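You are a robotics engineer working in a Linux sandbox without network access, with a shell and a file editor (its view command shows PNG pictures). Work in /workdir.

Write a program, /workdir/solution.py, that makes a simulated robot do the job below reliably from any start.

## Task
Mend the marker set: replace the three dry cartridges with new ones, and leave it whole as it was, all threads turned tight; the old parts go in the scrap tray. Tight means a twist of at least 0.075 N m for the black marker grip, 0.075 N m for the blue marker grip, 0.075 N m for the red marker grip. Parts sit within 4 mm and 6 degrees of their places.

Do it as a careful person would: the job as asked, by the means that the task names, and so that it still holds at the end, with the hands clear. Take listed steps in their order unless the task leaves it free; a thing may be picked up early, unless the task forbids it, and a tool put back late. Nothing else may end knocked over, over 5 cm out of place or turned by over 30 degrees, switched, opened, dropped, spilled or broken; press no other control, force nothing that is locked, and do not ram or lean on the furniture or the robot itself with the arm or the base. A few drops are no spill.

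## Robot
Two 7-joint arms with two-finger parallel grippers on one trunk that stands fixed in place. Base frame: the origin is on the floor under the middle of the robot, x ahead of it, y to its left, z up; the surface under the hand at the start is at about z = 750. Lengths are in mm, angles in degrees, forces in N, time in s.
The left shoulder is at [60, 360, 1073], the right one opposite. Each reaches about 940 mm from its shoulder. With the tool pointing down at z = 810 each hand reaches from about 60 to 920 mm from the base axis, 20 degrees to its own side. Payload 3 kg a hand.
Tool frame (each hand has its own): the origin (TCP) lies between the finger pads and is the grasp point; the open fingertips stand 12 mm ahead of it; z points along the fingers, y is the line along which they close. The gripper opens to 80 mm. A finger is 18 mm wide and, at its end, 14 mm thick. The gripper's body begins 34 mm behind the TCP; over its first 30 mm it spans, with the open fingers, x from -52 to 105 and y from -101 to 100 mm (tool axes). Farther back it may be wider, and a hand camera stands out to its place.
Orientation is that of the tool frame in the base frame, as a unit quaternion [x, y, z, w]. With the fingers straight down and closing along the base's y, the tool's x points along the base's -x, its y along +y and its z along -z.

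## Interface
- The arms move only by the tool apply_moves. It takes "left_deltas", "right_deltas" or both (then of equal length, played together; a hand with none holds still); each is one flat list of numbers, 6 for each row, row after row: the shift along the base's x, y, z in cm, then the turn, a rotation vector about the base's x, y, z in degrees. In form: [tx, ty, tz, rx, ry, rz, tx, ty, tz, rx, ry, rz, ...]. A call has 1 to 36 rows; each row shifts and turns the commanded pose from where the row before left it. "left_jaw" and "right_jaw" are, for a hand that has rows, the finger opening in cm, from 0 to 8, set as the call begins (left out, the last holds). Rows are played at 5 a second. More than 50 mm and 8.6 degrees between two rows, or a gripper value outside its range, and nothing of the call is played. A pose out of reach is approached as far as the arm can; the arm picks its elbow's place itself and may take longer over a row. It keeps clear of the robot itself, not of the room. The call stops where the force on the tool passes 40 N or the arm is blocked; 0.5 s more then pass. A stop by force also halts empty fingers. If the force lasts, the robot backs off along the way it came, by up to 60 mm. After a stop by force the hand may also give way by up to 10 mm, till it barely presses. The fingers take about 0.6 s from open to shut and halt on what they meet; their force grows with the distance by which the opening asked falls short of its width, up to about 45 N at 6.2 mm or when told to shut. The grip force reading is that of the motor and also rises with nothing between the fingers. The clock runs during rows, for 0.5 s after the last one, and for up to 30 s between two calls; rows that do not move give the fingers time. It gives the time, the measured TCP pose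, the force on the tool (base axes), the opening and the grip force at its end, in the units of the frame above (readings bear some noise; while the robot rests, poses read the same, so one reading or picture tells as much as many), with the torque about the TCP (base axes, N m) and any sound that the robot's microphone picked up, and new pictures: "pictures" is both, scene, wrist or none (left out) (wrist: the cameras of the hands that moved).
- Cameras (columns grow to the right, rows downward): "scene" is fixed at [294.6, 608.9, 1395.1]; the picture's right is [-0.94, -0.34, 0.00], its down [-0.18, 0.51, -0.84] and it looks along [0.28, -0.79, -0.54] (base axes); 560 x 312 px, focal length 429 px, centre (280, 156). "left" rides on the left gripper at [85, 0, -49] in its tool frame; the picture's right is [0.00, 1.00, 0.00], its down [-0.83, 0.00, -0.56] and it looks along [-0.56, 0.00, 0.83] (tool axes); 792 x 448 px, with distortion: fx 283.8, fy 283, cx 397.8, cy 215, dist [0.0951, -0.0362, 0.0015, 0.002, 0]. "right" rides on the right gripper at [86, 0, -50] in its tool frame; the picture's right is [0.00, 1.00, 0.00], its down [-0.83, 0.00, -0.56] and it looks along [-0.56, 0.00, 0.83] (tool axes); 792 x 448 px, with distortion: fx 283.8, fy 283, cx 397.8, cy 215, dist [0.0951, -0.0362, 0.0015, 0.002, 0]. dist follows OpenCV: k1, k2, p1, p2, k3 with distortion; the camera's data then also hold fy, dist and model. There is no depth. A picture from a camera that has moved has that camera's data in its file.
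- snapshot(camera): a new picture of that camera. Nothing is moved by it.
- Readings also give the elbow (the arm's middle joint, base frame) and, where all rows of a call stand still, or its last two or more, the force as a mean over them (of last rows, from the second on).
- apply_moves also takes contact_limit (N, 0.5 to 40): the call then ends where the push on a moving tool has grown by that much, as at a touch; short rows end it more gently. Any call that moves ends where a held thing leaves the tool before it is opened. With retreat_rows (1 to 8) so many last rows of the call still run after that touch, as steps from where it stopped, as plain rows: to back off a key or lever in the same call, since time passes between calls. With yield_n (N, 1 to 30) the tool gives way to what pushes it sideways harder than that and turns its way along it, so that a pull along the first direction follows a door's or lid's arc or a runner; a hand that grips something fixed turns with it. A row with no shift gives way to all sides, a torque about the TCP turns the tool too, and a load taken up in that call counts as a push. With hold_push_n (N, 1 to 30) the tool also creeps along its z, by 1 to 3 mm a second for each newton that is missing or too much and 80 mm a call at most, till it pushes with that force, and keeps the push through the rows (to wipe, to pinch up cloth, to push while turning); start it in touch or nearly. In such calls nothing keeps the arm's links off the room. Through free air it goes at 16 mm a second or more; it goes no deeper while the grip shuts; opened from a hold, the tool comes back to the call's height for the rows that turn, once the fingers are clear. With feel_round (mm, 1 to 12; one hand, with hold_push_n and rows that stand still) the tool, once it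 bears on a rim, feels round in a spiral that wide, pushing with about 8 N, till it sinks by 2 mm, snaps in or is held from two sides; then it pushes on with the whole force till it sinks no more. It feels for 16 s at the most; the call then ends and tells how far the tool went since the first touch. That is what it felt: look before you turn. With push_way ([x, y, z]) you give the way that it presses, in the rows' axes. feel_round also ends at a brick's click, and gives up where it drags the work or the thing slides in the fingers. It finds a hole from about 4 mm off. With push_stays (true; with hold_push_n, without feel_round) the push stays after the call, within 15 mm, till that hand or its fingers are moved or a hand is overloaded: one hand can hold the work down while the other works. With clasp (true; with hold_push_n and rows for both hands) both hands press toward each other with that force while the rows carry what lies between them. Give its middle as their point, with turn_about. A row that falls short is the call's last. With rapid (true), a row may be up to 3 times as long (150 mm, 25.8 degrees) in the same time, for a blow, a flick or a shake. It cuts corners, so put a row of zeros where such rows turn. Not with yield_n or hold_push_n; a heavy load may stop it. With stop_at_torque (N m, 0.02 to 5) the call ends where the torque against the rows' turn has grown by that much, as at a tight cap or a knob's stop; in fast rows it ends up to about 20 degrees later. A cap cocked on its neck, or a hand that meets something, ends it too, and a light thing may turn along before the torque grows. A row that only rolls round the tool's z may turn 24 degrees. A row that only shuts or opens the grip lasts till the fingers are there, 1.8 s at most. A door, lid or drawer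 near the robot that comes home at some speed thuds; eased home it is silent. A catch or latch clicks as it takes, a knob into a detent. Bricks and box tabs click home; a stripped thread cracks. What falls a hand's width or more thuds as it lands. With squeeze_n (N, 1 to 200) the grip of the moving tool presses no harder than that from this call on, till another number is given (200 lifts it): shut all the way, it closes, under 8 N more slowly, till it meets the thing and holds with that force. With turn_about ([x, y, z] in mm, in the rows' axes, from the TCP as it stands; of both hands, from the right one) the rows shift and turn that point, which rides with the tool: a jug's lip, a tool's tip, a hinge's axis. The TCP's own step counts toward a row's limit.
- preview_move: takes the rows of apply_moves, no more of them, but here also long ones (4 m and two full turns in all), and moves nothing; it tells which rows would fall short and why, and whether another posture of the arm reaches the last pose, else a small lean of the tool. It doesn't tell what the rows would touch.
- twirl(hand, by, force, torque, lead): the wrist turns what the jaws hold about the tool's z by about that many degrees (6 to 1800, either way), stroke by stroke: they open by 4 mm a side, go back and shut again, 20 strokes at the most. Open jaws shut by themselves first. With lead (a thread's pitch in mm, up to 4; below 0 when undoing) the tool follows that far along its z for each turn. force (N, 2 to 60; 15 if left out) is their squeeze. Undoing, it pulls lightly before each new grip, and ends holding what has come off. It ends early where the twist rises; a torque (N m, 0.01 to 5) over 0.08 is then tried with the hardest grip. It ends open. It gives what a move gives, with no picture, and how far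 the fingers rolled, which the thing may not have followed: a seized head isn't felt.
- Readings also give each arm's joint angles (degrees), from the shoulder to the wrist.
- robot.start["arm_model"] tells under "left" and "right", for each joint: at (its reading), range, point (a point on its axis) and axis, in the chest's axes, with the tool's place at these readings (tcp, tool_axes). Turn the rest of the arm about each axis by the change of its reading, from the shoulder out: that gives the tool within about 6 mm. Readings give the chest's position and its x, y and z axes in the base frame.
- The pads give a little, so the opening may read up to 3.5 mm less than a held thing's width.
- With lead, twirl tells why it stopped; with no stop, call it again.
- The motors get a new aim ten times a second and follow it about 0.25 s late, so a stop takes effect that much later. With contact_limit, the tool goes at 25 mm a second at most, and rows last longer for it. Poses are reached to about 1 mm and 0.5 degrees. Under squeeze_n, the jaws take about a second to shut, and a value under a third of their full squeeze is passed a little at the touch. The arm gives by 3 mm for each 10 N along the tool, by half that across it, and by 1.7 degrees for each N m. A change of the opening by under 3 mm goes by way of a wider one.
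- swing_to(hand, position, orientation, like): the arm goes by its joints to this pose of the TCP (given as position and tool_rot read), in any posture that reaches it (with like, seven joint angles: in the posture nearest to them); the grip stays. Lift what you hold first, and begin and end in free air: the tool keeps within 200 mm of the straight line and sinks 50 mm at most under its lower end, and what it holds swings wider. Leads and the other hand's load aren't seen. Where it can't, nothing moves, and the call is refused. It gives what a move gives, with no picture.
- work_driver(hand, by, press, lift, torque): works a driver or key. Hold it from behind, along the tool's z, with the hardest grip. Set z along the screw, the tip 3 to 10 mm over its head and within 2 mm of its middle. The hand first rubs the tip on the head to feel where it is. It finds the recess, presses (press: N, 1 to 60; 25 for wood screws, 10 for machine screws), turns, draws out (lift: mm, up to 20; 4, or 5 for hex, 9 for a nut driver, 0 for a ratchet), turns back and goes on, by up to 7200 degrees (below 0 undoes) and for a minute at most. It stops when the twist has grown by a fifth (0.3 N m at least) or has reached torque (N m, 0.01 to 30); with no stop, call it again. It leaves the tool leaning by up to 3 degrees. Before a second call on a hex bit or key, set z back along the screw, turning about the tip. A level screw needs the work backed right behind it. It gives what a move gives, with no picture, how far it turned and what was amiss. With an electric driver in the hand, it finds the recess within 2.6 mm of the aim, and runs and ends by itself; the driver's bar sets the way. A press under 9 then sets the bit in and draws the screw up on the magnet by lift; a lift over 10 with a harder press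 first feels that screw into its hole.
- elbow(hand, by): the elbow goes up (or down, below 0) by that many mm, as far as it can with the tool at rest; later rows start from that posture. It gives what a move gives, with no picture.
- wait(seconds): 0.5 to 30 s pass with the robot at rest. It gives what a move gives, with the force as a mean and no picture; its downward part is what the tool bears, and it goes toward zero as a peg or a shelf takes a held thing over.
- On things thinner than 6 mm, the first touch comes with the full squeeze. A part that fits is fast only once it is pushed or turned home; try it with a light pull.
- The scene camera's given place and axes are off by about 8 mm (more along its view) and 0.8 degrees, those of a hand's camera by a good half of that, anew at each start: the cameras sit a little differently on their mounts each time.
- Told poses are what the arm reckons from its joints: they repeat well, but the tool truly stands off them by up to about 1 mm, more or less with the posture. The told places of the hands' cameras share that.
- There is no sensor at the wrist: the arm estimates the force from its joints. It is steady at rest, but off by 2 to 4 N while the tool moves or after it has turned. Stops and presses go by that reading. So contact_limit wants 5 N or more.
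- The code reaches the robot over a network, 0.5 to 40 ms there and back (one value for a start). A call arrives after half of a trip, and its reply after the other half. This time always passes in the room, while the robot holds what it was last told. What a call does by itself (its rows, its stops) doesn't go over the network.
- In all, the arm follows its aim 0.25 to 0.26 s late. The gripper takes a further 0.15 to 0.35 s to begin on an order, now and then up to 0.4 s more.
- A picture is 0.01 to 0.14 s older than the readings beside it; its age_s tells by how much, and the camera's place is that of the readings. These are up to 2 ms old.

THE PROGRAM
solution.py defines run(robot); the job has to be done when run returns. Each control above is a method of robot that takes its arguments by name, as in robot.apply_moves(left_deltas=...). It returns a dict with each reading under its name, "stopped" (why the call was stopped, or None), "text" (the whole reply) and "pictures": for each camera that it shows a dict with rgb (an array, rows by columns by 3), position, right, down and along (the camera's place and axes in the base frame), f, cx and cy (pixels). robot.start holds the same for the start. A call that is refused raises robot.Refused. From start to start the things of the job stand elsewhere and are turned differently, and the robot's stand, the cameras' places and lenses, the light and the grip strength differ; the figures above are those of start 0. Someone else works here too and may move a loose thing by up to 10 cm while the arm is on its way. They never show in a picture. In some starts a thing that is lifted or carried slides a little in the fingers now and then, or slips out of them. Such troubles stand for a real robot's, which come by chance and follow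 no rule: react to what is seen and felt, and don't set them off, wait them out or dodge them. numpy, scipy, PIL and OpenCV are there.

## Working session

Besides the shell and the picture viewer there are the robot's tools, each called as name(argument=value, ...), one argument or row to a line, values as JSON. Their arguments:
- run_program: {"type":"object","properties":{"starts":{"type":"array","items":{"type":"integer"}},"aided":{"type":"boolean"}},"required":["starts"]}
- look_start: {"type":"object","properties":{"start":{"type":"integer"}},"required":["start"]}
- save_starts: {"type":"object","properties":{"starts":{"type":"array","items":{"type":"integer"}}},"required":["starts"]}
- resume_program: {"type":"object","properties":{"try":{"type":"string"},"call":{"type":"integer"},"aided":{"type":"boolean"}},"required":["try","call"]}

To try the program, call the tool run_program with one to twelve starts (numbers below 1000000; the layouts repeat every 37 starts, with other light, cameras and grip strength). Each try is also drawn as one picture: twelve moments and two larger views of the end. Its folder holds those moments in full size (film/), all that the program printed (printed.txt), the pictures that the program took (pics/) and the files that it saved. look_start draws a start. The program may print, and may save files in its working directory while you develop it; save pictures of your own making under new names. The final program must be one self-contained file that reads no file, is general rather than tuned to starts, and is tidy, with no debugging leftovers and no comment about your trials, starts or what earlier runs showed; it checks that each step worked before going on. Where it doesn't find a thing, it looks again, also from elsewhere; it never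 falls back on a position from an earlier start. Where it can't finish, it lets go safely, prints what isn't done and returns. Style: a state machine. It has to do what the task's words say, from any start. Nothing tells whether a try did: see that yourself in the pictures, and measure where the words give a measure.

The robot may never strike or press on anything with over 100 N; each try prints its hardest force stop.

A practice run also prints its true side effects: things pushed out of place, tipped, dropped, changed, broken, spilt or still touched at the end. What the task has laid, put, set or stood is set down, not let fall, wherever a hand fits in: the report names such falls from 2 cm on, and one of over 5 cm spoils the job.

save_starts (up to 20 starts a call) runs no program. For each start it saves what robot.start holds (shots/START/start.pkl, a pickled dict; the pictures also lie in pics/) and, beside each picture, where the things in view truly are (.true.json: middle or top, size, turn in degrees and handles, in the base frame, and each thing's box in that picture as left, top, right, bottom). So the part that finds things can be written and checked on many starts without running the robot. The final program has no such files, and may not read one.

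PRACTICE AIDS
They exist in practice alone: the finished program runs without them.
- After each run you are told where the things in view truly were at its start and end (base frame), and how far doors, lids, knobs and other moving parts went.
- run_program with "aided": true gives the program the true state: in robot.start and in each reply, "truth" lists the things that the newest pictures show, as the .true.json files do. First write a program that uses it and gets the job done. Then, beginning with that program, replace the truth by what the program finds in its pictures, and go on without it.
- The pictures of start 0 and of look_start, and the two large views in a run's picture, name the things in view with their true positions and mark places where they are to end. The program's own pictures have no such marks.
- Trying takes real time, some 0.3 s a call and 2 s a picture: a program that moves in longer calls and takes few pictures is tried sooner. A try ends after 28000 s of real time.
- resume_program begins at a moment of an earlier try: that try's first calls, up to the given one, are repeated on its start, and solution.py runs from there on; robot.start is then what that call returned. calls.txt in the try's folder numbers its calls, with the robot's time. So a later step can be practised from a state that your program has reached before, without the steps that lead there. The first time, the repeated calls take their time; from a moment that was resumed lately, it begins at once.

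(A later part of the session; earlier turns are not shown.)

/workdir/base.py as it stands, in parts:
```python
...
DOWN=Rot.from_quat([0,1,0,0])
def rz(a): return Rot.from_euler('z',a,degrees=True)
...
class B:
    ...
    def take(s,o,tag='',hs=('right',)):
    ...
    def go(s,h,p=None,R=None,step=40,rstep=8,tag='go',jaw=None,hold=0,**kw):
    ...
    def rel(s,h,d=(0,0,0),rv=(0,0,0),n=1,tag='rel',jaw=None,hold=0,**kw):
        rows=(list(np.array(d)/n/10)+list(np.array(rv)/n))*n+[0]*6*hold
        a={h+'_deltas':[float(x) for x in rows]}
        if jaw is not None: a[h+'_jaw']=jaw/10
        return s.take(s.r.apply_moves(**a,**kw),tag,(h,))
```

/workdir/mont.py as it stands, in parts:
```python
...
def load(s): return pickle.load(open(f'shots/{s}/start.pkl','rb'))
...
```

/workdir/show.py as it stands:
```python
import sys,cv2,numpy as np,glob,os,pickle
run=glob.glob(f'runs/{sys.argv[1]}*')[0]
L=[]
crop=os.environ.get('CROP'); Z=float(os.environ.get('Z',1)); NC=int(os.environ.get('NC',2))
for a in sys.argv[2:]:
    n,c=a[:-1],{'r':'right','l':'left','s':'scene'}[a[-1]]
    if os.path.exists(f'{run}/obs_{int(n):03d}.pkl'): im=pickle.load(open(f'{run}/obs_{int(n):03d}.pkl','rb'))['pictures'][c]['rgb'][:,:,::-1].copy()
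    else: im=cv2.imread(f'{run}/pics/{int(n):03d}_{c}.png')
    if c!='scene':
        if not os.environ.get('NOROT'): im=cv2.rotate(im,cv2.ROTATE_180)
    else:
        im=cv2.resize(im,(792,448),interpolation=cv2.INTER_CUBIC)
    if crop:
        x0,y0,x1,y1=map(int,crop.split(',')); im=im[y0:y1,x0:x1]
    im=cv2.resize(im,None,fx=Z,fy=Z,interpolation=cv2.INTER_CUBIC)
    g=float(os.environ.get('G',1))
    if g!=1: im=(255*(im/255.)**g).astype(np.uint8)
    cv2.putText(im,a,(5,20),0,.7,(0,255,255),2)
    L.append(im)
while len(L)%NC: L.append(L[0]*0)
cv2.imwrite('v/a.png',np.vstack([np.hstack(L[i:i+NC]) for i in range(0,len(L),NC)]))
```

```bash
cd /workdir; grep -v '^   T ' runs/006_start0/printed.txt; CROP=200,0,600,448 Z=1 NC=4 G=0.8 python3 show.py 006 1r 2r 3r 5r 6r 7r 8r 12r 13r 14r 15r 16l
```

```text
1 lift t=52.7 r [579.2, -63.9, 905.5] e[-0.1, 0.2, -0.0] F[-2.0, 1.7, -2.2] M[-0.22, -0.16, -0.03] w 21.1/26.9 j7 37.4
2 go t=54.0 r [505.2, -63.7, 904.8] e[-0.1, -0.1, 0.1] F[-3.2, 2.8, -0.9] M[-0.17, -0.29, 0.19] w 21.1/25.9 j7 39.7
3 go t=55.8 r [505.0, -62.4, 800.0] e[-0.1, -0.1, 0.1] F[-2.2, 0.8, -0.6] M[-0.2, -0.13, 0.36] w 21.1/26.7 j7 47.5
4 go t=58.2 STOP[stopped in row 10 (right hand): the force on the tool changed by as much as was asked; the commanded pose now lies on the row's line, as far along as the tool got] r [505.4, -63.0, 787.9] e[0.2, -0.1, -0.2] F[-0.2, 0.2, 0.8] M[0.11, -0.1, -0.14] w 21.1/26.3 j7 48.1
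5 rel t=59.8 r [505.4, -63.0, 787.9] e[0.2, -0.1, -0.2] F[-0.1, 0.5, 0.7] M[0.1, -0.11, -0.12] w 36.0/0.1 j7 48.1
6 go t=61.5 r [504.5, -63.5, 900.3] e[0.2, -0.2, -0.1] F[-0.2, -0.1, -0.7] M[0.18, -0.01, -0.23] w 36.0/0.0 j7 40.3
7 go t=63.3 r [578.6, -63.4, 899.5] e[0.0, 0.5, 0.2] F[-4.0, 1.8, 1.5] M[-0.23, -0.24, -0.02] w 79.9/0.0 j7 37.4
8 go t=64.7 r [550.6, -62.8, 880.2] e[-0.4, -30.3, 0.2] F[0.3, 0.2, -0.3] M[0.25, 0.03, -0.07] w 79.9/0.1 j7 96.0
9 go t=66.0 r [549.7, -63.2, 930.4] e[-0.0, 0.5, -0.1] F[-0.2, -0.5, -0.4] M[0.14, 0.01, -0.38] w 79.9/0.1 j7 35.8
10 go t=69.4 r [577.9, -62.6, 899.8] e[-90.0, -0.4, 0.1] F[7.1, -5.2, -2.8] M[0.54, 0.48, -0.35] w 23.8/0.0 j7 119.2
11 go t=71.9 r [578.9, -63.6, 849.4] e[-89.8, -0.1, -0.1] F[-0.2, 3.8, 1.2] M[-0.41, -0.01, 0.0] w 23.8/0.1 j7 116.2
12 rel t=73.7 r [578.8, -63.6, 849.4] e[-89.8, -0.1, -0.1] F[-0.2, 3.4, 0.8] M[-0.36, -0.06, -0.02] w 11.2/21.2 j7 116.2
13 rel t=75.4 r [579.0, -63.7, 927.2] e[-89.8, -0.1, -0.1] F[0.7, 2.8, 0.9] M[-0.32, 0.09, -0.29] w 11.2/22.2 j7 117.3
14 rel t=76.3 r [578.9, -63.7, 947.7] e[-89.8, -0.1, -0.1] F[-1.2, 2.9, 1.3] M[-0.42, -0.07, -0.26] w 11.2/22.4 j7 117.6
15 go t=79.3 r [601.2, -63.1, 949.5] e[-0.3, 0.3, 0.2] F[-6.7, 5.9, 2.3] M[-0.48, -0.37, 0.05] w 11.2/22.1 j7 29.9
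16 go t=82.2 l [600.0, 119.7, 950.4] e[-90.4, -30.2, 0.4] F[-1.8, 0.2, -0.5] M[-0.53, -0.28, 0.39] w 79.9/0.1 j7 -104.5
```

View /workdir/v/a.png

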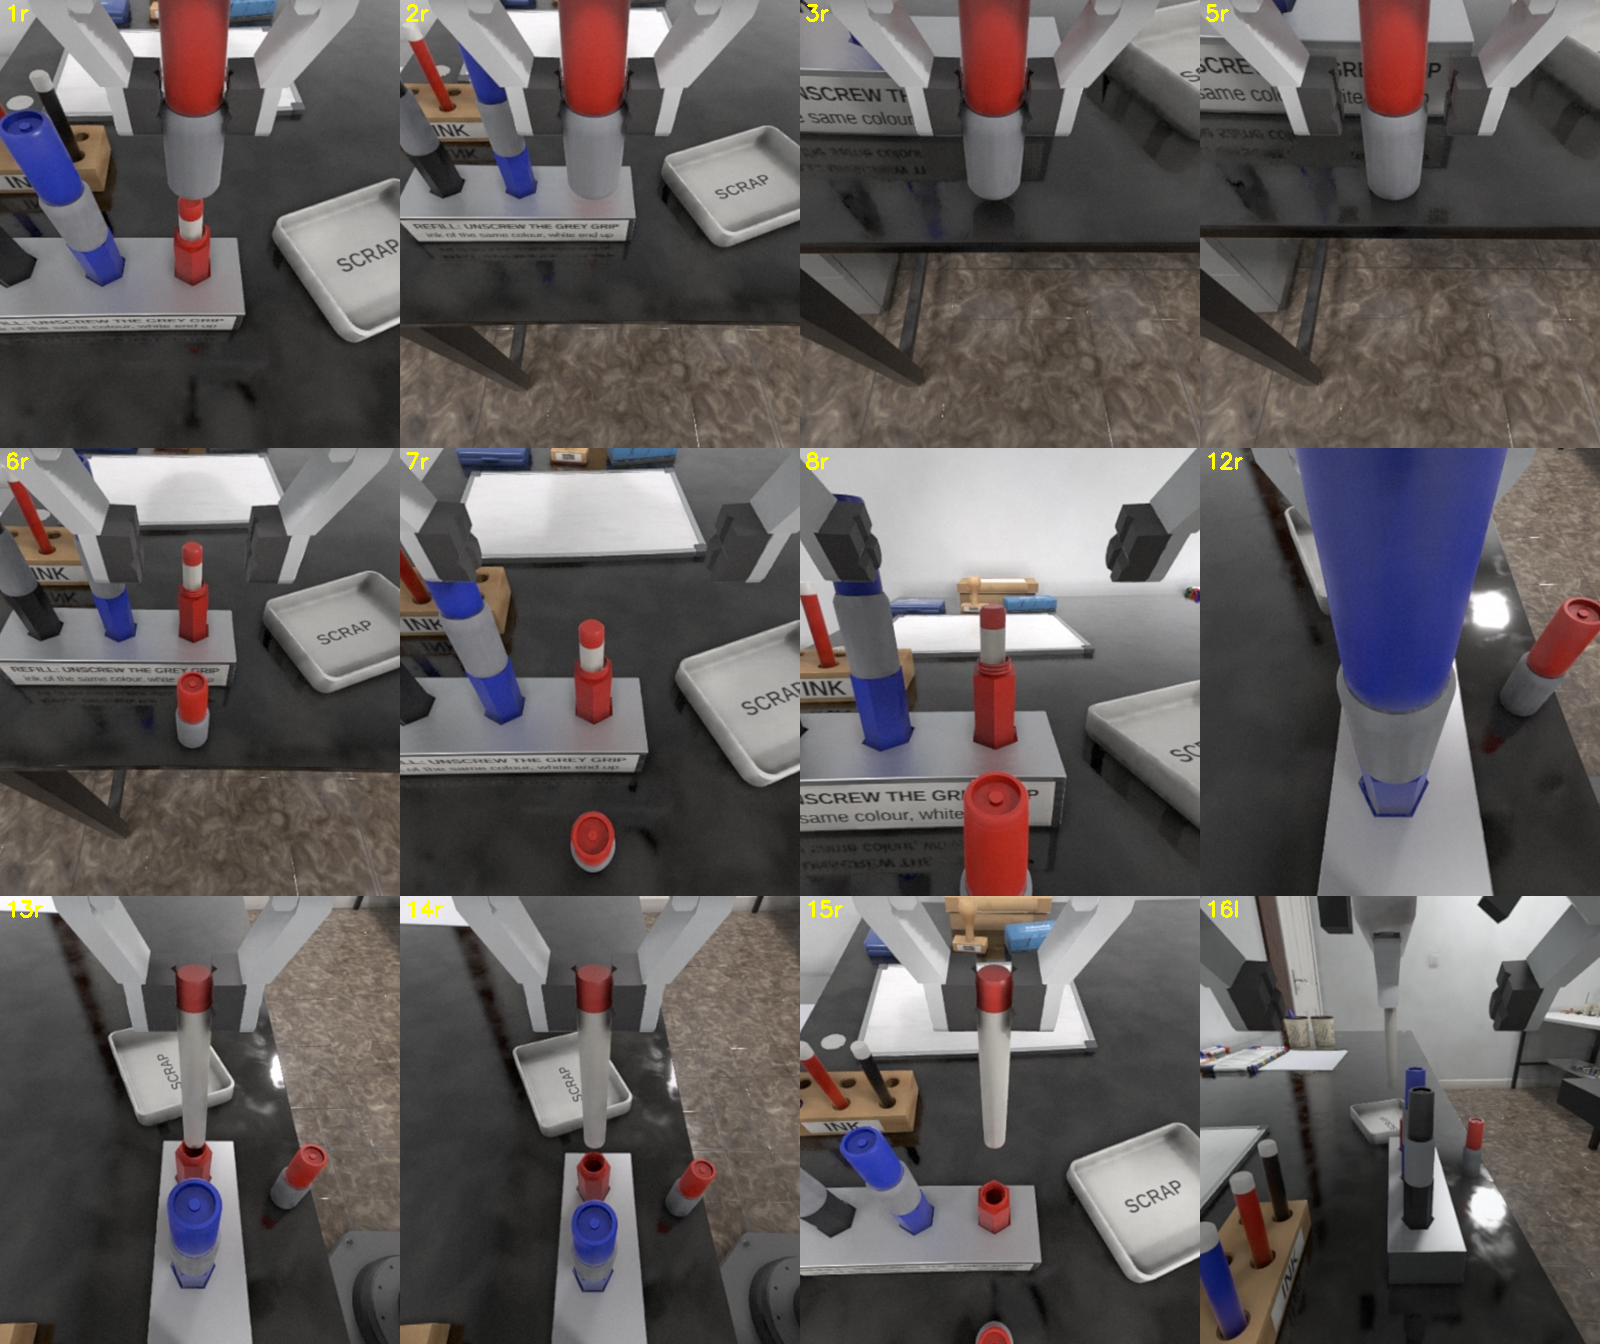

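```bash
cd /workdir; cat > solution.py <<'E'
exec(open('/workdir/base.py').read())
def run(robot):
    b=B(robot); b.watch=['red marker b','red marker g','dry']
    b.go('left',[500,250,1100],DOWN)
    b.go('right',[579,-63,935],DOWN,step=10,hold=2,pictures='wrist')
    for dx,dy in [(0,0),(1.5,0),(-1.5,0),(0,1.5),(0,-1.5),(2.5,0),(0,2.5),(0,-2.5),(-2.5,0),(0,3.5),(0,-3.5)]:
        print('OFFSET',dx,dy)
        b.go('right',[580+dx,-63+dy,925],DOWN,step=5,hold=2)
        b.go('right',[580+dx,-63+dy,905],DOWN,step=2,contact_limit=5,pictures='wrist')
        b.go('right',[580+dx,-63+dy,925],DOWN,step=5)
    b.go('right',[580,-63,925],DOWN,step=5,hold=2)
    b.go('right',[580,-63,862],DOWN,step=4,contact_limit=5,pictures='wrist')
    b.rel('right',jaw=30,hold=2,pictures='wrist')
    b.go('right',[580,-63,905],DOWN,step=20,jaw=36)
    b.go('right',[504.5,-63,905],DOWN,step=20)
    b.go('right',[504.5,-63,800],DOWN,step=20)
    b.go('right',[504.5,-63,788],DOWN,step=5,contact_limit=6)
    b.rel('right',jaw=0,squeeze_n=30,pictures='wrist')
    b.go('right',[504.5,-63,905],DOWN,step=20)
    b.go('right',[579.5,-63,905],DOWN,step=20,hold=2,pictures='wrist')
    b.go('right',[579.5,-63,855],DOWN,step=2,contact_limit=5,pictures='wrist')
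E
tail -3 runs/006_start0/calls.txt;  CROP=330,130,470,370 Z=4 NC=3 G=0.7 python3 show.py 006 8r 14r 15r
```

```text
41 76.3 s apply_moves
42 79.3 s apply_moves
43 82.2 s apply_moves
```

View /workdir/v/a.png

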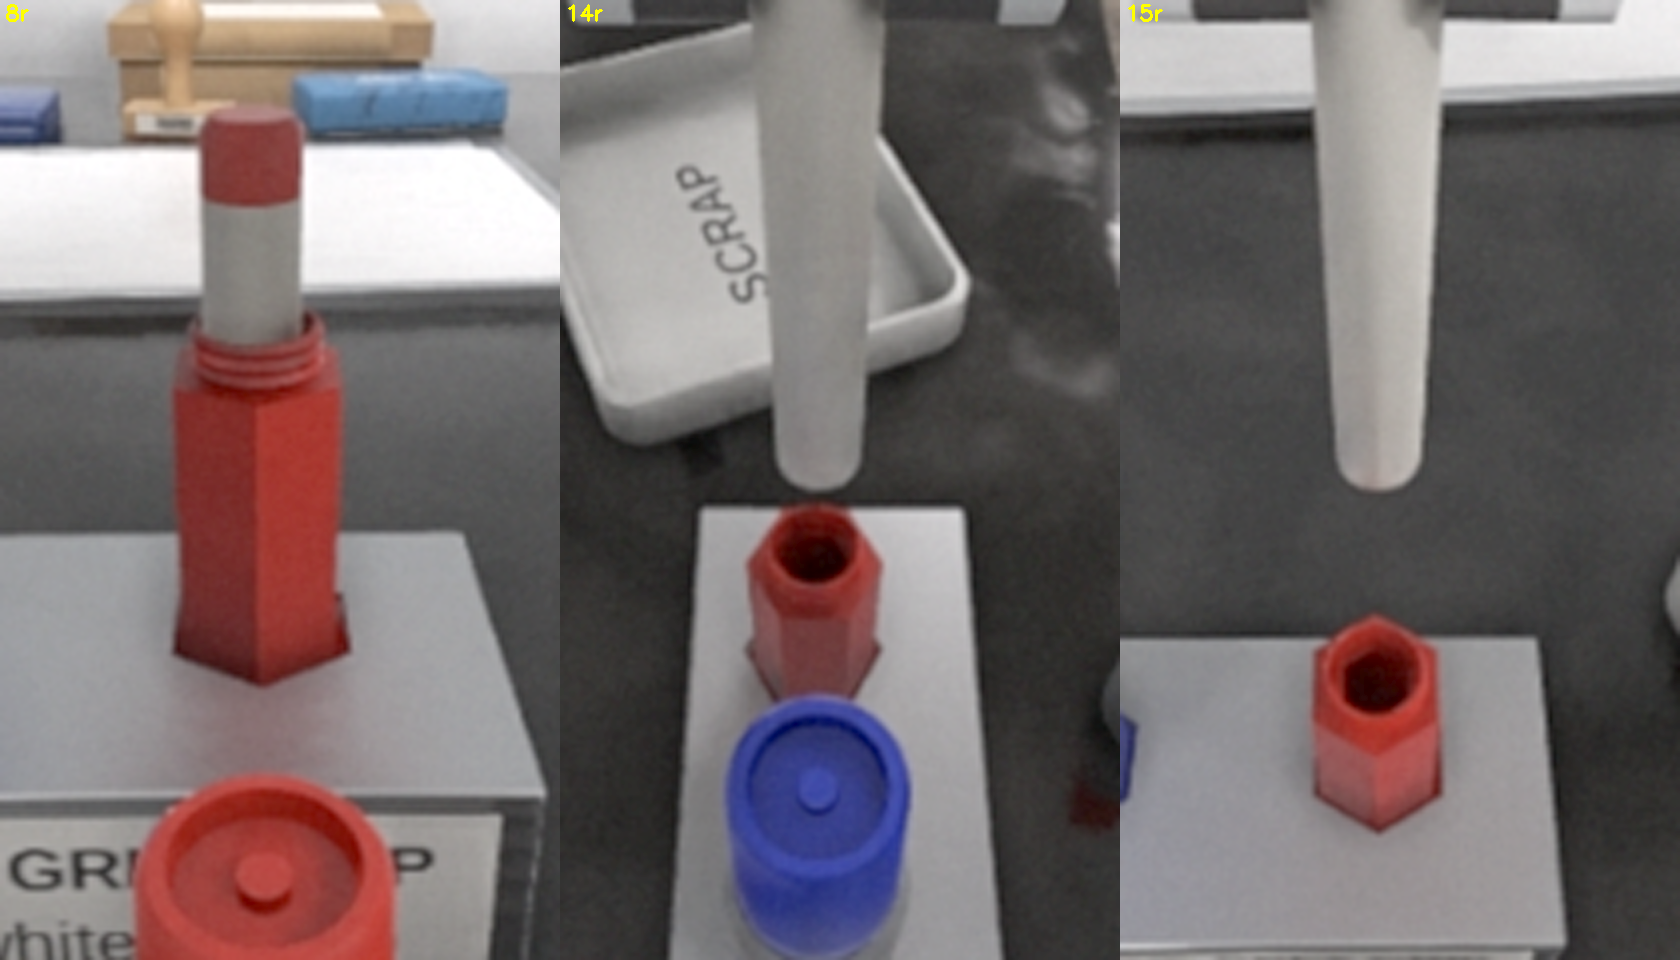

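resume_program(
  try="006_start0",
  call=43,
  aided=true,
)

```text
start 0: the program ran to its end; ended at 163 s after 46 calls; force stops 0; side effects: refill red grip is still touched; picture: runs/007_start0/film.png
truly, at the start (base frame, mm): black marker barrel middle [579.0, 53.0, 792.0], turned -90.0 degrees; ink cartridge middle [692.0, 41.0, 802.0], turned -88.0 degrees; blue marker barrel middle [579.0, -5.0, 792.0], turned -90.0 degrees; ink cartridge middle [689.0, 127.0, 802.0], turned -88.0 degrees; red marker barrel middle [579.0, -63.0, 792.0], turned -90.0 degrees; ink cartridge middle [691.0, 84.0, 802.0], turned -88.0 degrees; black marker grip middle [579.0, 53.0, 854.0], turned -90.0 degrees; black marker cap middle [579.0, 53.0, 876.0], turned -90.0 degrees; blue marker grip middle [579.0, -5.0, 854.0], turned -90.0 degrees; blue marker cap middle [579.0, -5.0, 876.0], turned -90.0 degrees; red marker grip middle [579.0, -63.0, 854.0], turned -90.0 degrees; red marker cap middle [579.0, -63.0, 876.0], turned -90.0 degrees; scrap tray top [606.0, -204.0, 754.0], turned -68.0 degrees; scrap tray middle [606.0, -204.0, 761.0], turned -68.0 degrees; refill holder middle [575.0, -5.0, 767.0], turned -90.0 degrees; cartridge holder middle [705.0, 85.0, 765.0], turned -88.0 degrees
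truly, at the end (base frame, mm): black marker barrel middle [579.0, 53.0, 792.0], turned -90.0 degrees; ink cartridge middle [692.0, 41.0, 802.0], turned -88.0 degrees; blue marker barrel middle [579.0, -5.0, 792.0], turned -90.0 degrees; ink cartridge middle [689.0, 127.0, 802.0], turned -88.0 degrees; red marker barrel middle [579.0, -63.0, 792.0], turned -90.0 degrees; ink cartridge middle [691.0, 84.0, 802.0], turned -88.0 degrees; black marker grip middle [579.0, 53.0, 854.0], turned -90.0 degrees; black marker cap middle [579.0, 53.0, 876.0], turned -90.0 degrees; blue marker grip middle [579.0, -5.0, 854.0], turned -90.0 degrees; blue marker cap middle [579.0, -5.0, 876.0], turned -90.0 degrees; red marker grip middle [578.0, -63.0, 858.0], turned 110.0 degrees; red marker cap middle [578.0, -63.0, 880.0], turned 110.0 degrees; dry cartridge middle [578.0, -63.0, 807.0], turned -4.0 degrees; scrap tray top [606.0, -204.0, 754.0], turned -68.0 degrees; refill holder middle [575.0, -5.0, 767.0], turned -90.0 degrees; scrap tray middle [606.0, -204.0, 761.0], turned -68.0 degrees
, 74.0]), ('red marker grip', [504.0, -63.0, 780.0], 109.0, 0, [750.0, 811.0], [22.0, 22.0, 61.0]), ('dry cartridge', [579.0, -63.0, 820.0], -5.0, 1, [772.0, 868.0], [12.0, 12.0, 95.0])]
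38 rel t=147.7 r [580.0, -62.9, 862.7] e[-0.2, 0.3, -0.2] F[0.1, 0.3, 1.2] M[0.07, -0.01, 0.11] w 30.3/0.1 j7 32.0
   T [('red marker barrel', [579.0, -63.0, 792.0], -90.0, 0, [755.0, 829.0], [20.0, 24.0, 74.0]), ('red marker grip', [504.0, -63.0, 780.0], 109.0, 0, [750.0, 811.0], [22.0, 22.0, 61.0]), ('dry cartridge', [580.0, -63.0, 806.0], -3.0, 0, [759.0, 854.0], [12.0, 12.0, 95.0])]
39 go t=148.9 r [579.9, -62.9, 905.2] e[0.3, -0.2, -0.0] F[1.2, 2.3, -0.2] M[-0.09, 0.1, -0.11] w 36.0/0.1 j7 31.3
40 go t=150.2 r [504.3, -62.8, 904.6] e[-0.2, -0.0, -0.1] F[-0.4, 2.0, 0.1] M[0.17, -0.06, 0.05] w 36.0/0.1 j7 35.7
41 go t=151.9 r [504.3, -62.9, 800.0] e[0.3, -0.2, -0.0] F[0.8, 0.6, -0.9] M[0.04, 0.14, 0.18] w 36.0/0.1 j7 37.4
42 go t=153.0 r [504.6, -63.1, 787.8] e[-0.2, 0.0, 0.5] F[0.5, 0.5, -0.3] M[-0.14, -0.09, 0.07] w 36.0/0.0 j7 37.4
43 rel t=154.5 r [504.5, -63.2, 787.7] e[-0.2, 0.5, 0.2] F[0.2, 0.6, -0.7] M[-0.09, 0.08, -0.17] w 21.1/26.6 j7 37.2
   T [('red marker barrel', [579.0, -63.0, 792.0], -90.0, 0, [755.0, 829.0], [20.0, 24.0, 74.0]), ('red marker grip', [504.0, -63.0, 781.0], 109.0, 0, [750.0, 811.0], [22.0, 22.0, 61.0]), ('dry cartridge', [580.0, -63.0, 806.0], -3.0, 0, [759.0, 854.0], [12.0, 12.0, 95.0])]
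44 go t=156.3 r [505.1, -62.6, 905.0] e[-0.2, -0.1, 0.0] F[-1.1, 0.6, 1.3] M[-0.19, -0.24, -0.28] w 21.1/26.5 j7 35.7
45 go t=158.0 r [578.8, -63.6, 905.3] e[0.2, -0.2, -0.0] F[-1.7, -1.0, -2.0] M[-0.03, -0.19, -0.16] w 21.1/26.7 j7 31.5
   T [('red marker barrel', [579.0, -63.0, 792.0], -90.0, 0, [755.0, 829.0], [20.0, 24.0, 74.0]), ('red marker grip', [578.0, -63.0, 898.0], 110.0, 1, [868.0, 929.0], [22.0, 22.0, 61.0]), ('dry cartridge', [580.0, -63.0, 806.0], -3.0, 0, [759.0, 854.0], [12.0, 12.0, 95.0])]
46 go t=163.2 STOP[stopped in row 23 (right hand): the force on the tool changed by as much as was asked; the commanded pose now lies on the row's line, as far along as the tool got] r [579.2, -63.2, 865.0] e[0.2, -0.2, -0.0] F[1.1, 0.7, 4.0] M[0.04, 0.11, 0.19] w 21.1/26.7 j7 31.9
   T [('red marker barrel', [579.0, -63.0, 792.0], -90.0, 0, [755.0, 829.0], [20.0, 24.0, 74.0]), ('red marker grip', [578.0, -63.0, 858.0], 110.0, 0, [827.0, 888.0], [22.0, 22.0, 61.0]), ('dry cartridge', [578.0, -63.0, 807.0], -4.0, 0, [759.0, 854.0], [12.0, 12.0, 95.0])]
```

```bash
cd /workdir; cat > pp.sh <<'E'
sed -e 's/the force on the tool changed by as much as was asked; the commanded pose now lies on the row.s line, as far along as the tool got/TOUCH/' -e 's/, \[2[02].0, 2[24].0, [67][14].0\]//g' -e 's/, \[12.0, 12.0, 95.0\]//g' -e 's/ marker//g' -e 's/\.0\b//g' runs/$1*/printed.txt
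E
sh pp.sh 007
```

```text
1 go t=85.3 l [500.4, 250.8, 1100.2] e[0.3, 0, -0.1] F[-1.6, -0.1, -0.2] M[0, -0.17, -0.07] w 79.9/0.1 j7 12.8
2 go t=86.8 r [578.8, -63, 935.5] e[0.1, -0.2, 0.2] F[-7.5, 5, 3.6] M[-0.41, -0.48, 0.29] w 11.2/21.8 j7 30.9
   T [('red barrel', [579, -63, 792], -90, 0, [755, 829]), ('red grip', [504, -63, 780], 109, 0, [750, 811]), ('dry cartridge', [578, -63, 893], -4, 0, [845, 940])]
OFFSET 0 0
3 go t=88.3 r [580.6, -62.9, 924.7] e[-0.3, -0, -0.2] F[-8.6, 4.6, 3.6] M[-0.52, -0.68, 0.46] w 11.2/22.2 j7 31.6
4 go t=90.9 r [579.1, -63.2, 904.8] e[0.2, -0.1, -0.1] F[2.4, 1.9, -0.8] M[0.02, 0.16, -0.19] w 11.2/21.5 j7 31.3
   T [('red barrel', [579, -63, 792], -90, 0, [755, 829]), ('red grip', [504, -63, 780], 109, 0, [750, 811]), ('dry cartridge', [578, -63, 862], -4, 0, [814, 910])]
5 go t=92.4 r [580.2, -62.9, 924.4] e[-0.3, 0.2, 0.2] F[0.8, 0.4, -1.3] M[0.14, 0.19, -0.42] w 11.2/21.6 j7 31.1
OFFSET 1.5 0
6 go t=93.5 r [581.5, -63.3, 925.6] e[0.2, 0, -0.2] F[0.7, 1.1, -0.6] M[-0.02, 0.15, -0.46] w 11.2/22.1 j7 31
7 go t=96.2 r [581.6, -63.2, 904.4] e[0.2, 0, -0.2] F[1.2, -0.3, 1] M[0.11, 0.09, 0.34] w 11.2/22.1 j7 31.2
   T [('red barrel', [579, -63, 792], -90, 1, [755, 829]), ('red grip', [504, -63, 780], 109, 0, [750, 811]), ('dry cartridge', [580, -63, 862], -4, 0, [814, 909])]
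8 go t=97.8 r [581.6, -63.4, 924.7] e[-0.1, 0, 0.2] F[-0.3, 1, -0.1] M[0, -0.07, -0.05] w 11.2/21.7 j7 31
OFFSET -1.5 0
9 go t=98.9 r [578.7, -62.9, 924.9] e[-0.1, 0, 0.1] F[-0.2, 1.3, 0.1] M[-0.05, -0.25, 0.04] w 11.2/22.1 j7 31.2
10 go t=101.4 r [578.6, -62.9, 905.1] e[-0.1, 0.1, 0.1] F[1.1, -1.9, 0.6] M[0.2, 0.26, 0.2] w 11.2/22 j7 31.4
   T [('red barrel', [579, -63, 792], -90, 1, [755, 829]), ('red grip', [504, -63, 780], 109, 0, [750, 811]), ('dry cartridge', [577, -63, 862], -4, 0, [815, 910])]
11 go t=102.7 r [578.3, -62.7, 925.6] e[-0.1, -0.2, -0.3] F[0.9, -1.7, -0.9] M[0.09, 0.31, 0.02] w 11.2/22.2 j7 31.8
OFFSET 0 1.5
12 go t=103.8 r [580.3, -61.2, 924.3] e[-0.1, 0, 0.2] F[0.3, -3.2, -0.8] M[0.21, 0.29, 0.22] w 11.2/21.1 j7 31.3
13 go t=106.3 r [580.1, -61.5, 905] e[0.3, -0, 0.1] F[0.4, 0.8, 1.2] M[0.03, -0.01, 0.01] w 11.2/22.4 j7 31
   T [('red barrel', [579, -62, 792], -90, 1, [755, 829]), ('red grip', [504, -63, 780], 109, 0, [750, 811]), ('dry cartridge', [579, -61, 862], -4, 0, [815, 910])]
14 go t=107.9 r [579.9, -61.7, 925.2] e[-0.1, 0, 0.2] F[0.4, 1.5, -0.6] M[-0.02, -0.13, -0.29] w 11.2/21.5 j7 31.3
OFFSET 0 -1.5
15 go t=109 r [580.3, -64.4, 925.6] e[-0.1, 0.3, -0.5] F[1.3, 2.2, -0.8] M[0.03, 0.03, -0.26] w 11.2/21.8 j7 31.4
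16 go t=111.7 r [580.4, -64.6, 904.2] e[-0.1, 0, 0.1] F[0.3, -2.6, 2.3] M[0.16, -0.09, 0.32] w 11.2/21.9 j7 31.2
   T [('red barrel', [579, -63, 792], -90, 0, [755, 829]), ('red grip', [504, -63, 780], 109, 0, [750, 811]), ('dry cartridge', [579, -64, 861], -4, 0, [814, 909])]
17 go t=113.2 r [580, -64.5, 925.3] e[-0.1, 0, 0.2] F[-1.9, -1.3, 1.5] M[-0.1, -0.14, -0.16] w 11.2/22.1 j7 31
OFFSET 2.5 0
18 go t=114.3 r [582, -62.7, 925.2] e[0.3, -0.2, -0.2] F[-0.7, -1.3, 2.5] M[-0.05, -0.12, 0.15] w 11.2/21.9 j7 31.1
19 go t=117 r [582.2, -63, 905.5] e[0.1, -0.1, -0] F[-2, 0.8, -1.6] M[0.08, -0.12, 0.08] w 11.2/21.8 j7 31.3
   T [('red barrel', [580, -63, 792], -90, 1, [755, 830]), ('red grip', [504, -63, 780], 109, 0, [750, 811]), ('dry cartridge', [581, -63, 863], -4, 0, [815, 910])]
20 go t=118.4 r [582.7, -62.6, 925.2] e[0.1, -0.1, -0] F[-0.5, -0.8, -2.4] M[0.1, -0.01, -0.26] w 11.2/21.7 j7 31.1
OFFSET 0 2.5
21 go t=119.5 r [580.1, -60.9, 924.7] e[-0.2, 0.2, -0.1] F[0.5, -0.1, -1.6] M[0.17, 0.01, 0.03] w 11.2/21.9 j7 31.6
22 go t=122 r [580.3, -60.6, 904.4] e[-0.2, 0.2, -0.1] F[1.1, 0.6, -0.8] M[-0.27, 0.28, 0.26] w 11.2/21.5 j7 31.8
   T [('red barrel', [579, -62, 792], -90, 2, [755, 830]), ('red grip', [504, -63, 780], 109, 0, [750, 811]), ('dry cartridge', [579, -61, 862], -4, 0, [814, 909])]
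23 go t=123.5 r [579.5, -60.9, 925.3] e[0.3, -0.3, -0] F[0.6, -0.6, -0.8] M[-0.12, 0.17, -0.31] w 11.2/22.3 j7 31.3
OFFSET 0 -2.5
24 go t=124.7 r [579.9, -65.2, 925.1] e[-0.2, -0.1, 0.5] F[0.2, 0.5, -1.1] M[-0.26, 0.2, -0.14] w 11.2/22.1 j7 30.8
25 go t=127.4 r [580.1, -65.5, 904.9] e[-0.2, 0.3, -0.2] F[-1.3, -2.1, 2.7] M[0.3, -0.2, 0.19] w 11.2/21.8 j7 31.4
   T [('red barrel', [579, -64, 792], -90, 2, [755, 829]), ('red grip', [504, -63, 780], 109, 0, [750, 811]), ('dry cartridge', [579, -65, 862], -4, 0, [815, 910])]
26 go t=128.9 r [579.9, -65.7, 924.7] e[0.3, -0.3, -0] F[-0.8, -0.9, 0.2] M[0.1, -0.19, 0] w 11.2/22.3 j7 30.9
OFFSET -2.5 0
27 go t=130 r [577.9, -62.8, 924.8] e[0.3, 0.2, -0.1] F[-2.2, -0.5, 1] M[0.16, -0.48, -0.14] w 11.2/21.9 j7 31.1
28 go t=132.5 r [578.2, -62.7, 905.6] e[-0.2, 0.2, -0.1] F[-0.4, 0.2, -0.2] M[-0.07, 0.02, 0.61] w 11.2/22 j7 31.8
   T [('red barrel', [578, -63, 792], -90, 2, [755, 830]), ('red grip', [504, -63, 780], 109, 0, [750, 811]), ('dry cartridge', [577, -63, 863], -5, 0, [815, 910])]
29 go t=133.9 r [577.1, -63.1, 924.5] e[-0.2, -0.3, 0] F[1.2, -1.7, -1] M[0.19, 0.35, 0.25] w 11.2/21.7 j7 31.7
OFFSET 0 3.5
30 go t=135 r [579.3, -59.9, 924.6] e[0.3, -0.1, 0.5] F[2.4, -1.4, -0.3] M[0.15, 0.35, 0.32] w 11.2/22.2 j7 30.9
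31 go t=136.6 STOP[stopped in row 6 (right hand): TOUCH] r [580.4, -59.3, 919.2] e[0.3, 0.2, -0.1] F[-0.4, 1.2, 1.6] M[-0.03, 0.08, -0.09] w 11.2/21.8 j7 31.4
   T [('red barrel', [579, -63, 792], -90, 0, [755, 829]), ('red grip', [504, -63, 780], 109, 0, [750, 811]), ('dry cartridge', [579, -59, 876], -4, 0, [829, 924])]
32 go t=137.6 r [580.2, -59.4, 925.3] e[-0.2, -0.2, 0] F[0.1, 1.1, -0.3] M[-0.13, 0.15, -0.21] w 11.2/22.1 j7 31.9
OFFSET 0 -3.5
33 go t=138.9 r [579.6, -67.1, 925.1] e[-0.2, -0.2, 0] F[-1.3, 1.5, -0.7] M[-0.23, -0.02, -0.2] w 11.2/22 j7 31.2
34 go t=140.4 STOP[stopped in row 5 (right hand): TOUCH] r [579.8, -66.8, 919.2] e[-0.2, 0.3, -0.2] F[1.2, -1.8, 2.4] M[0.19, 0.23, 0.24] w 11.2/22.2 j7 31.2
   T [('red barrel', [579, -63, 792], -90, 0, [755, 829]), ('red grip', [504, -63, 780], 109, 0, [750, 811]), ('dry cartridge', [579, -67, 876], -5, 0, [829, 924])]
35 go t=141.4 r [579.9, -66.6, 924.9] e[0.3, -0, 0.5] F[0.9, -0.9, 0.4] M[0.2, 0.02, 0.03] w 11.2/21.8 j7 30.2
36 go t=142.5 r [579.6, -63.2, 924.4] e[-0.2, -0.2, 0] F[0.5, -0.8, 1.5] M[-0.01, 0.03, 0.09] w 11.2/21.7 j7 31.6
37 go t=146.2 r [579.9, -62.9, 862.7] e[-0.2, -0.2, 0] F[-0.2, 0.2, 0.9] M[0.05, -0.09, 0.15] w 11.2/21.3 j7 32.2
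   T [('red barrel', [579, -63, 792], -90, 0, [755, 829]), ('red grip', [504, -63, 780], 109, 0, [750, 811]), ('dry cartridge', [579, -63, 820], -5, 1, [772, 868])]
38 rel t=147.7 r [580, -62.9, 862.7] e[-0.2, 0.3, -0.2] F[0.1, 0.3, 1.2] M[0.07, -0.01, 0.11] w 30.3/0.1 j7 32
   T [('red barrel', [579, -63, 792], -90, 0, [755, 829]), ('red grip', [504, -63, 780], 109, 0, [750, 811]), ('dry cartridge', [580, -63, 806], -3, 0, [759, 854])]
39 go t=148.9 r [579.9, -62.9, 905.2] e[0.3, -0.2, -0] F[1.2, 2.3, -0.2] M[-0.09, 0.1, -0.11] w 36/0.1 j7 31.3
40 go t=150.2 r [504.3, -62.8, 904.6] e[-0.2, -0, -0.1] F[-0.4, 2, 0.1] M[0.17, -0.06, 0.05] w 36/0.1 j7 35.7
41 go t=151.9 r [504.3, -62.9, 800] e[0.3, -0.2, -0] F[0.8, 0.6, -0.9] M[0.04, 0.14, 0.18] w 36/0.1 j7 37.4
42 go t=153 r [504.6, -63.1, 787.8] e[-0.2, 0, 0.5] F[0.5, 0.5, -0.3] M[-0.14, -0.09, 0.07] w 36/0 j7 37.4
43 rel t=154.5 r [504.5, -63.2, 787.7] e[-0.2, 0.5, 0.2] F[0.2, 0.6, -0.7] M[-0.09, 0.08, -0.17] w 21.1/26.6 j7 37.2
   T [('red barrel', [579, -63, 792], -90, 0, [755, 829]), ('red grip', [504, -63, 781], 109, 0, [750, 811]), ('dry cartridge', [580, -63, 806], -3, 0, [759, 854])]
44 go t=156.3 r [505.1, -62.6, 905] e[-0.2, -0.1, 0] F[-1.1, 0.6, 1.3] M[-0.19, -0.24, -0.28] w 21.1/26.5 j7 35.7
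45 go t=158 r [578.8, -63.6, 905.3] e[0.2, -0.2, -0] F[-1.7, -1, -2] M[-0.03, -0.19, -0.16] w 21.1/26.7 j7 31.5
   T [('red barrel', [579, -63, 792], -90, 0, [755, 829]), ('red grip', [578, -63, 898], 110, 1, [868, 929]), ('dry cartridge', [580, -63, 806], -3, 0, [759, 854])]
46 go t=163.2 STOP[stopped in row 23 (right hand): TOUCH] r [579.2, -63.2, 865] e[0.2, -0.2, -0] F[1.1, 0.7, 4] M[0.04, 0.11, 0.19] w 21.1/26.7 j7 31.9
   T [('red barrel', [579, -63, 792], -90, 0, [755, 829]), ('red grip', [578, -63, 858], 110, 0, [827, 888]), ('dry cartridge', [578, -63, 807], -4, 0, [759, 854])]
```

```bash
cd /workdir; python3 - <<'E'
import pickle,glob,numpy as np
from scipy.spatial.transform import Rotation as Rot
np.set_printoptions(precision=3,suppress=True,linewidth=200)
for f in sorted(glob.glob('runs/007*/obs*pkl'))[:10]+sorted(glob.glob('runs/006*/obs*pkl'))[:10]:
    o=pickle.load(open(f,'rb')); p=o['pictures']['right']
    R=Rot.from_quat(o['right_tool_rot']); t=np.array(o['right_position'])
    C=np.c_[p['right'],p['down'],p['along']]
    print(t,R.inv().apply(p['position']-t),(R.inv()*Rot.from_matrix(C)).as_euler('xyz',degrees=True),p['position'],p['age_s'])
print(o.keys()); print(o['text'])
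E
cat > solution.py <<'E'
exec(open('/workdir/base.py').read())
def run(robot):
    b=B(robot); b.watch=['red marker b','red marker g']
    for i in range(4): b.take(robot.wait(seconds=1),'wait')
    for i in range(3): b.rel('right',hold=5)
    for k in range(6):
        b.rel('right',jaw=30,tag='open')
        b.go('right',R=rz(60)*DOWN,tag='back') if k==0 else b.rel('right',(0,0,0),(0,0,120),n=6,tag='back')
        b.rel('right',jaw=0,squeeze_n=8,tag='grip',hold=4)
        b.rel('right',(0,0,-0.67),(0,0,-120),n=12,hold=3,pictures='wrist',tag='turn')
    for k in range(2):
        b.rel('right',jaw=30,tag='open')
        b.rel('right',(0,0,0),(0,0,120),n=6,tag='back')
        b.rel('right',jaw=0,squeeze_n=8,tag='grip',hold=4)
        for j in range(4): b.rel('right',(0,0,0),(0,0,-30),n=4,hold=3,pictures='wrist',tag='turn')
    b.rel('right',jaw=30,tag='open',hold=3)
E
tail -1 runs/007_start0/calls.txt
```

```text
[578.8 -63.  935.5] [ 86.802   0.072 -49.648] [-34.176  -0.036  90.04 ] [491.8 -63.3 984.8] 0.034
[579.1 -63.2 904.8] [ 86.801   0.148 -49.674] [-34.155  -0.074  90.023] [492.2 -63.3 954.3] 0.024
[581.6 -63.2 904.4] [ 86.999   0.25  -49.501] [-34.245   0.017  90.019] [494.6 -63.1 953.9] 0.018
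[578.6 -62.9 905.1] [ 87.3     0.325 -49.425] [-34.289  -0.029  89.957] [491.4 -62.5 954.7] 0.02
[580.1 -61.5 905. ] [ 87.101   0.222 -49.6  ] [-34.195  -0.04   89.951] [493.  -61.9 954.6] 0.023
[580.4 -64.6 904.2] [ 86.901   0.425 -49.599] [-34.187  -0.024  89.977] [493.5 -64.1 953.8] 0.026
[582.2 -63.  905.5] [ 87.      0.374 -49.674] [-34.189  -0.074  90.027] [495.1 -62.8 955. ] 0.019
[580.3 -60.6 904.4] [ 87.102   0.352 -49.853] [-34.22   -0.086  89.974] [493.4 -59.8 954.6] 0.021
[580.1 -65.5 904.9] [ 86.903   0.352 -49.882] [-34.304   0.023  89.966] [493.5 -64.6 955.3] 0.025
[578.2 -62.7 905.6] [ 87.4     0.252 -49.452] [-34.22   -0.099  89.972] [491.  -62.  955.4] 0.037
[579.2 -63.9 905.5] [ 87.299   0.326 -49.251] [-34.232  -0.071  89.971] [492.1 -63.4 955.1] 0.041
[505.2 -63.7 904.8] [ 87.002   0.525 -49.773] [-34.164  -0.073  90.022] [418.1 -63.1 954.4] 0.017
[505.  -62.4 800. ] [ 86.902   0.325 -49.673] [-34.171  -0.099  89.962] [418.  -62.  849.5] 0.017
[505.4 -63.  787.9] [ 87.2     0.251 -49.675] [-34.262  -0.001  90.009] [418.1 -62.9 837.4] 0.045
[505.4 -63.  787.9] [ 87.2     0.251 -49.675] [-34.267  -0.     90.005] [418.1 -62.9 837.4] 0.044
[504.5 -63.5 900.3] [ 87.102   0.15  -49.749] [-34.173  -0.05   90.022] [417.2 -63.6 949.7] 0.044
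[578.6 -63.4 899.5] [ 87.399   0.099 -49.502] [-34.317  -0.087  89.932] [491.6 -63.5 949.7] 0.021
[550.6 -62.8 880.2] [ 87.5     0.166 -50.255] [-34.224   0.085  89.954] [449.7 -62.1 879.5] 0.03
[578.9 -63.6 849.4] [ 86.231  -0.526 -49.821] [-34.148   0.042  90.055] [578.2  22.7 899.1] 0.036
[578.8 -63.6 849.4] [ 86.331  -0.526 -49.821] [-34.156   0.047  90.053] [578.1  22.8 899.1] 0.046
dict_keys(['stopped', 'text', 't', 'left_position', 'left_tool_rot', 'left_wrist_force', 'left_mean force', 'left_moment', 'left_grip_width', 'left_grip_force', 'left_joint angles', 'left_elbow', 'right_position', 'right_tool_rot', 'right_wrist_force', 'right_mean force', 'right_moment', 'right_grip_width', 'right_grip_force', 'right_joint angles', 'right_elbow', "right joints allow a turn about the tool's z of", 'chest position', 'chest axes', 'truth', 'pictures'])
t: 73.7
left_position: [487.3, 250.3, 1121.3]
left_tool_rot: [-0.001, 1.0, -0.001, 0.0]
left_wrist_force: [-0.8, 0.5, 0.2]
left_mean force: [-0.9, 0.31, 0.03]
left_moment: [-0.24, 0.03, -0.08]
left_grip_width: 79.9
left_grip_force: 0.1
left_joint angles: [6.2, -20.7, 7.4, 132.8, 2.9, 67.7, 12.1]
left_elbow: [24.0, 353.0, 1397.0]
right_position: [578.8, -63.6, 849.4]
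right_tool_rot: [0.706, 0.708, -0.001, 0.0]
right_wrist_force: [-0.2, 3.4, 0.8]
right_mean force: [-0.12, 3.53, 1.06]
right_moment: [-0.36, -0.06, -0.02]
right_grip_width: 11.2
right_grip_force: 21.2
right_joint angles: [36.1, 27.1, -6.4, 116.9, 5.0, 36.4, 116.2]
right_elbow: [241.2, -240.1, 1317.2]
right joints allow a turn about the tool's z of: [30.0, -360.0]
chest position: [-0.0, -0.1, 1073.2]
chest axes: [[1.0, 0.0, 0.0], [0.0, 1.0, 0.0], [0.0, 0.0, 1.0]]
89 163.2 s apply_moves
```

resume_program(
  try="007_start0",
  call=89,
  aided=true,
)

```text
start 0: the program ran to its end; ended at 256 s after 46 calls; force stops 0; side effects: refill red cap is still touched; picture: runs/008_start0/film.png
truly, at the start (base frame, mm): black marker barrel middle [579.0, 53.0, 792.0], turned -90.0 degrees; ink cartridge middle [692.0, 41.0, 802.0], turned -88.0 degrees; blue marker barrel middle [579.0, -5.0, 792.0], turned -90.0 degrees; ink cartridge middle [689.0, 127.0, 802.0], turned -88.0 degrees; red marker barrel middle [579.0, -63.0, 792.0], turned -90.0 degrees; ink cartridge middle [691.0, 84.0, 802.0], turned -88.0 degrees; black marker grip middle [579.0, 53.0, 854.0], turned -90.0 degrees; black marker cap middle [579.0, 53.0, 876.0], turned -90.0 degrees; blue marker grip middle [579.0, -5.0, 854.0], turned -90.0 degrees; blue marker cap middle [579.0, -5.0, 876.0], turned -90.0 degrees; red marker grip middle [579.0, -63.0, 854.0], turned -90.0 degrees; red marker cap middle [579.0, -63.0, 876.0], turned -90.0 degrees; scrap tray top [606.0, -204.0, 754.0], turned -68.0 degrees; scrap tray middle [606.0, -204.0, 761.0], turned -68.0 degrees; refill holder middle [575.0, -5.0, 767.0], turned -90.0 degrees; cartridge holder middle [705.0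, 85.0, 765.0], turned -88.0 degrees
truly, at the end (base frame, mm): black marker barrel middle [579.0, 53.0, 792.0], turned -90.0 degrees; ink cartridge middle [692.0, 41.0, 802.0], turned -88.0 degrees; blue marker barrel middle [579.0, -5.0, 792.0], turned -90.0 degrees; ink cartridge middle [689.0, 127.0, 802.0], turned -88.0 degrees; red marker barrel middle [579.0, -63.0, 792.0], turned -94.0 degrees; ink cartridge middle [691.0, 84.0, 802.0], turned -88.0 degrees; black marker grip middle [579.0, 53.0, 854.0], turned -90.0 degrees; black marker cap middle [579.0, 53.0, 876.0], turned -90.0 degrees; blue marker grip middle [579.0, -5.0, 854.0], turned -90.0 degrees; blue marker cap middle [579.0, -5.0, 876.0], turned -90.0 degrees; red marker grip middle [580.0, -63.0, 855.0], turned -58.0 degrees; red marker cap middle [580.0, -63.0, 878.0], turned -58.0 degrees; dry cartridge middle [579.0, -63.0, 807.0], turned -11.0 degrees; scrap tray top [606.0, -204.0, 754.0], turned -68.0 degrees; refill holder middle [575.0, -5.0, 767.0], turned -90.0 degrees; scrap tray middle [606.0, -204.0, 761.0], turned -68.0 degrees
 22.1/6.1 j7 31.7
   T [('red marker barrel', [579.0, -63.0, 792.0], -94.0, 1, [755.0, 829.0], [20.0, 24.0, 74.0]), ('red marker grip', [580.0, -63.0, 855.0], 2.0, 1, [824.0, 886.0], [22.0, 22.0, 61.0])]
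37 turn t=238.7 r [580.1, -62.7, 860.2] e[-29.5, 0.4, 0.0] F[1.9, 0.1, 7.4] M[0.12, 0.24, -0.07] w 22.1/5.6 j7 59.0
   T [('red marker barrel', [579.0, -63.0, 792.0], -94.0, 1, [755.0, 829.0], [20.0, 24.0, 74.0]), ('red marker grip', [580.0, -63.0, 855.0], -29.0, 1, [824.0, 886.0], [22.0, 22.0, 61.0])]
38 turn t=240.6 r [579.6, -63.6, 859.9] e[-59.7, 0.2, 0.3] F[7.4, -1.8, 4.6] M[0.22, 0.61, -0.16] w 22.1/6.0 j7 86.7
   T [('red marker barrel', [579.0, -63.0, 792.0], -94.0, 0, [755.0, 829.0], [20.0, 24.0, 74.0]), ('red marker grip', [580.0, -63.0, 855.0], -59.0, 0, [824.0, 885.0], [22.0, 22.0, 61.0])]
39 open t=241.7 r [580.1, -63.3, 859.9] e[-59.6, 0.4, -0.1] F[6.9, -1.8, 6.9] M[0.21, 0.69, -0.17] w 30.3/0.1 j7 86.5
40 back t=243.4 r [579.6, -62.9, 860.6] e[60.7, 0.4, -0.0] F[-2.5, 2.8, 9.8] M[-0.01, -0.18, 0.05] w 30.3/0.0 j7 -22.9
41 grip t=246.0 r [579.3, -62.8, 860.6] e[60.7, -0.2, 0.0] F[-2.9, 2.6, 9.0] M[0.13, -0.16, 0.22] w 22.1/8.2 j7 -23.0
42 turn t=247.9 r [579.5, -62.8, 860.5] e[30.5, 0.1, -0.2] F[-2.2, 2.9, 7.9] M[-0.01, -0.22, 0.11] w 22.1/8.0 j7 4.7
   T [('red marker barrel', [579.0, -63.0, 792.0], -92.0, 0, [755.0, 829.0], [20.0, 24.0, 74.0]), ('red marker grip', [580.0, -63.0, 855.0], 32.0, 0, [825.0, 886.0], [22.0, 22.0, 61.0])]
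43 turn t=249.8 r [579.5, -63.2, 860.3] e[0.6, 0.2, 0.0] F[1.7, 1.2, 8.0] M[-0.06, 0.17, -0.08] w 22.1/8.5 j7 31.6
   T [('red marker barrel', [579.0, -63.0, 792.0], -94.0, 0, [755.0, 829.0], [20.0, 24.0, 74.0]), ('red marker grip', [580.0, -63.0, 855.0], 2.0, 0, [824.0, 886.0], [22.0, 22.0, 61.0])]
44 turn t=251.7 r [579.4, -63.3, 860.3] e[-29.5, 0.2, -0.1] F[4.5, 1.3, 4.5] M[0.01, 0.52, -0.16] w 22.1/8.1 j7 59.0
   T [('red marker barrel', [579.0, -63.0, 792.0], -94.0, 0, [755.0, 829.0], [20.0, 24.0, 74.0]), ('red marker grip', [580.0, -63.0, 855.0], -28.0, 0, [824.0, 885.0], [22.0, 22.0, 61.0])]
45 turn t=253.7 r [579.6, -63.3, 860.1] e[-59.6, 0.2, 0.0] F[4.6, -1.2, 5.3] M[0.13, 0.57, -0.2] w 22.1/8.5 j7 86.7
   T [('red marker barrel', [579.0, -63.0, 792.0], -95.0, 0, [755.0, 829.0], [20.0, 24.0, 74.0]), ('red marker grip', [580.0, -63.0, 855.0], -58.0, 0, [824.0, 885.0], [22.0, 22.0, 61.0])]
46 open t=255.8 r [579.5, -63.4, 860.4] e[-59.7, 0.1, -0.1] F[6.0, 0.0, -0.9] M[0.07, 0.48, -0.19] w 30.3/0.0 j7 86.8
```

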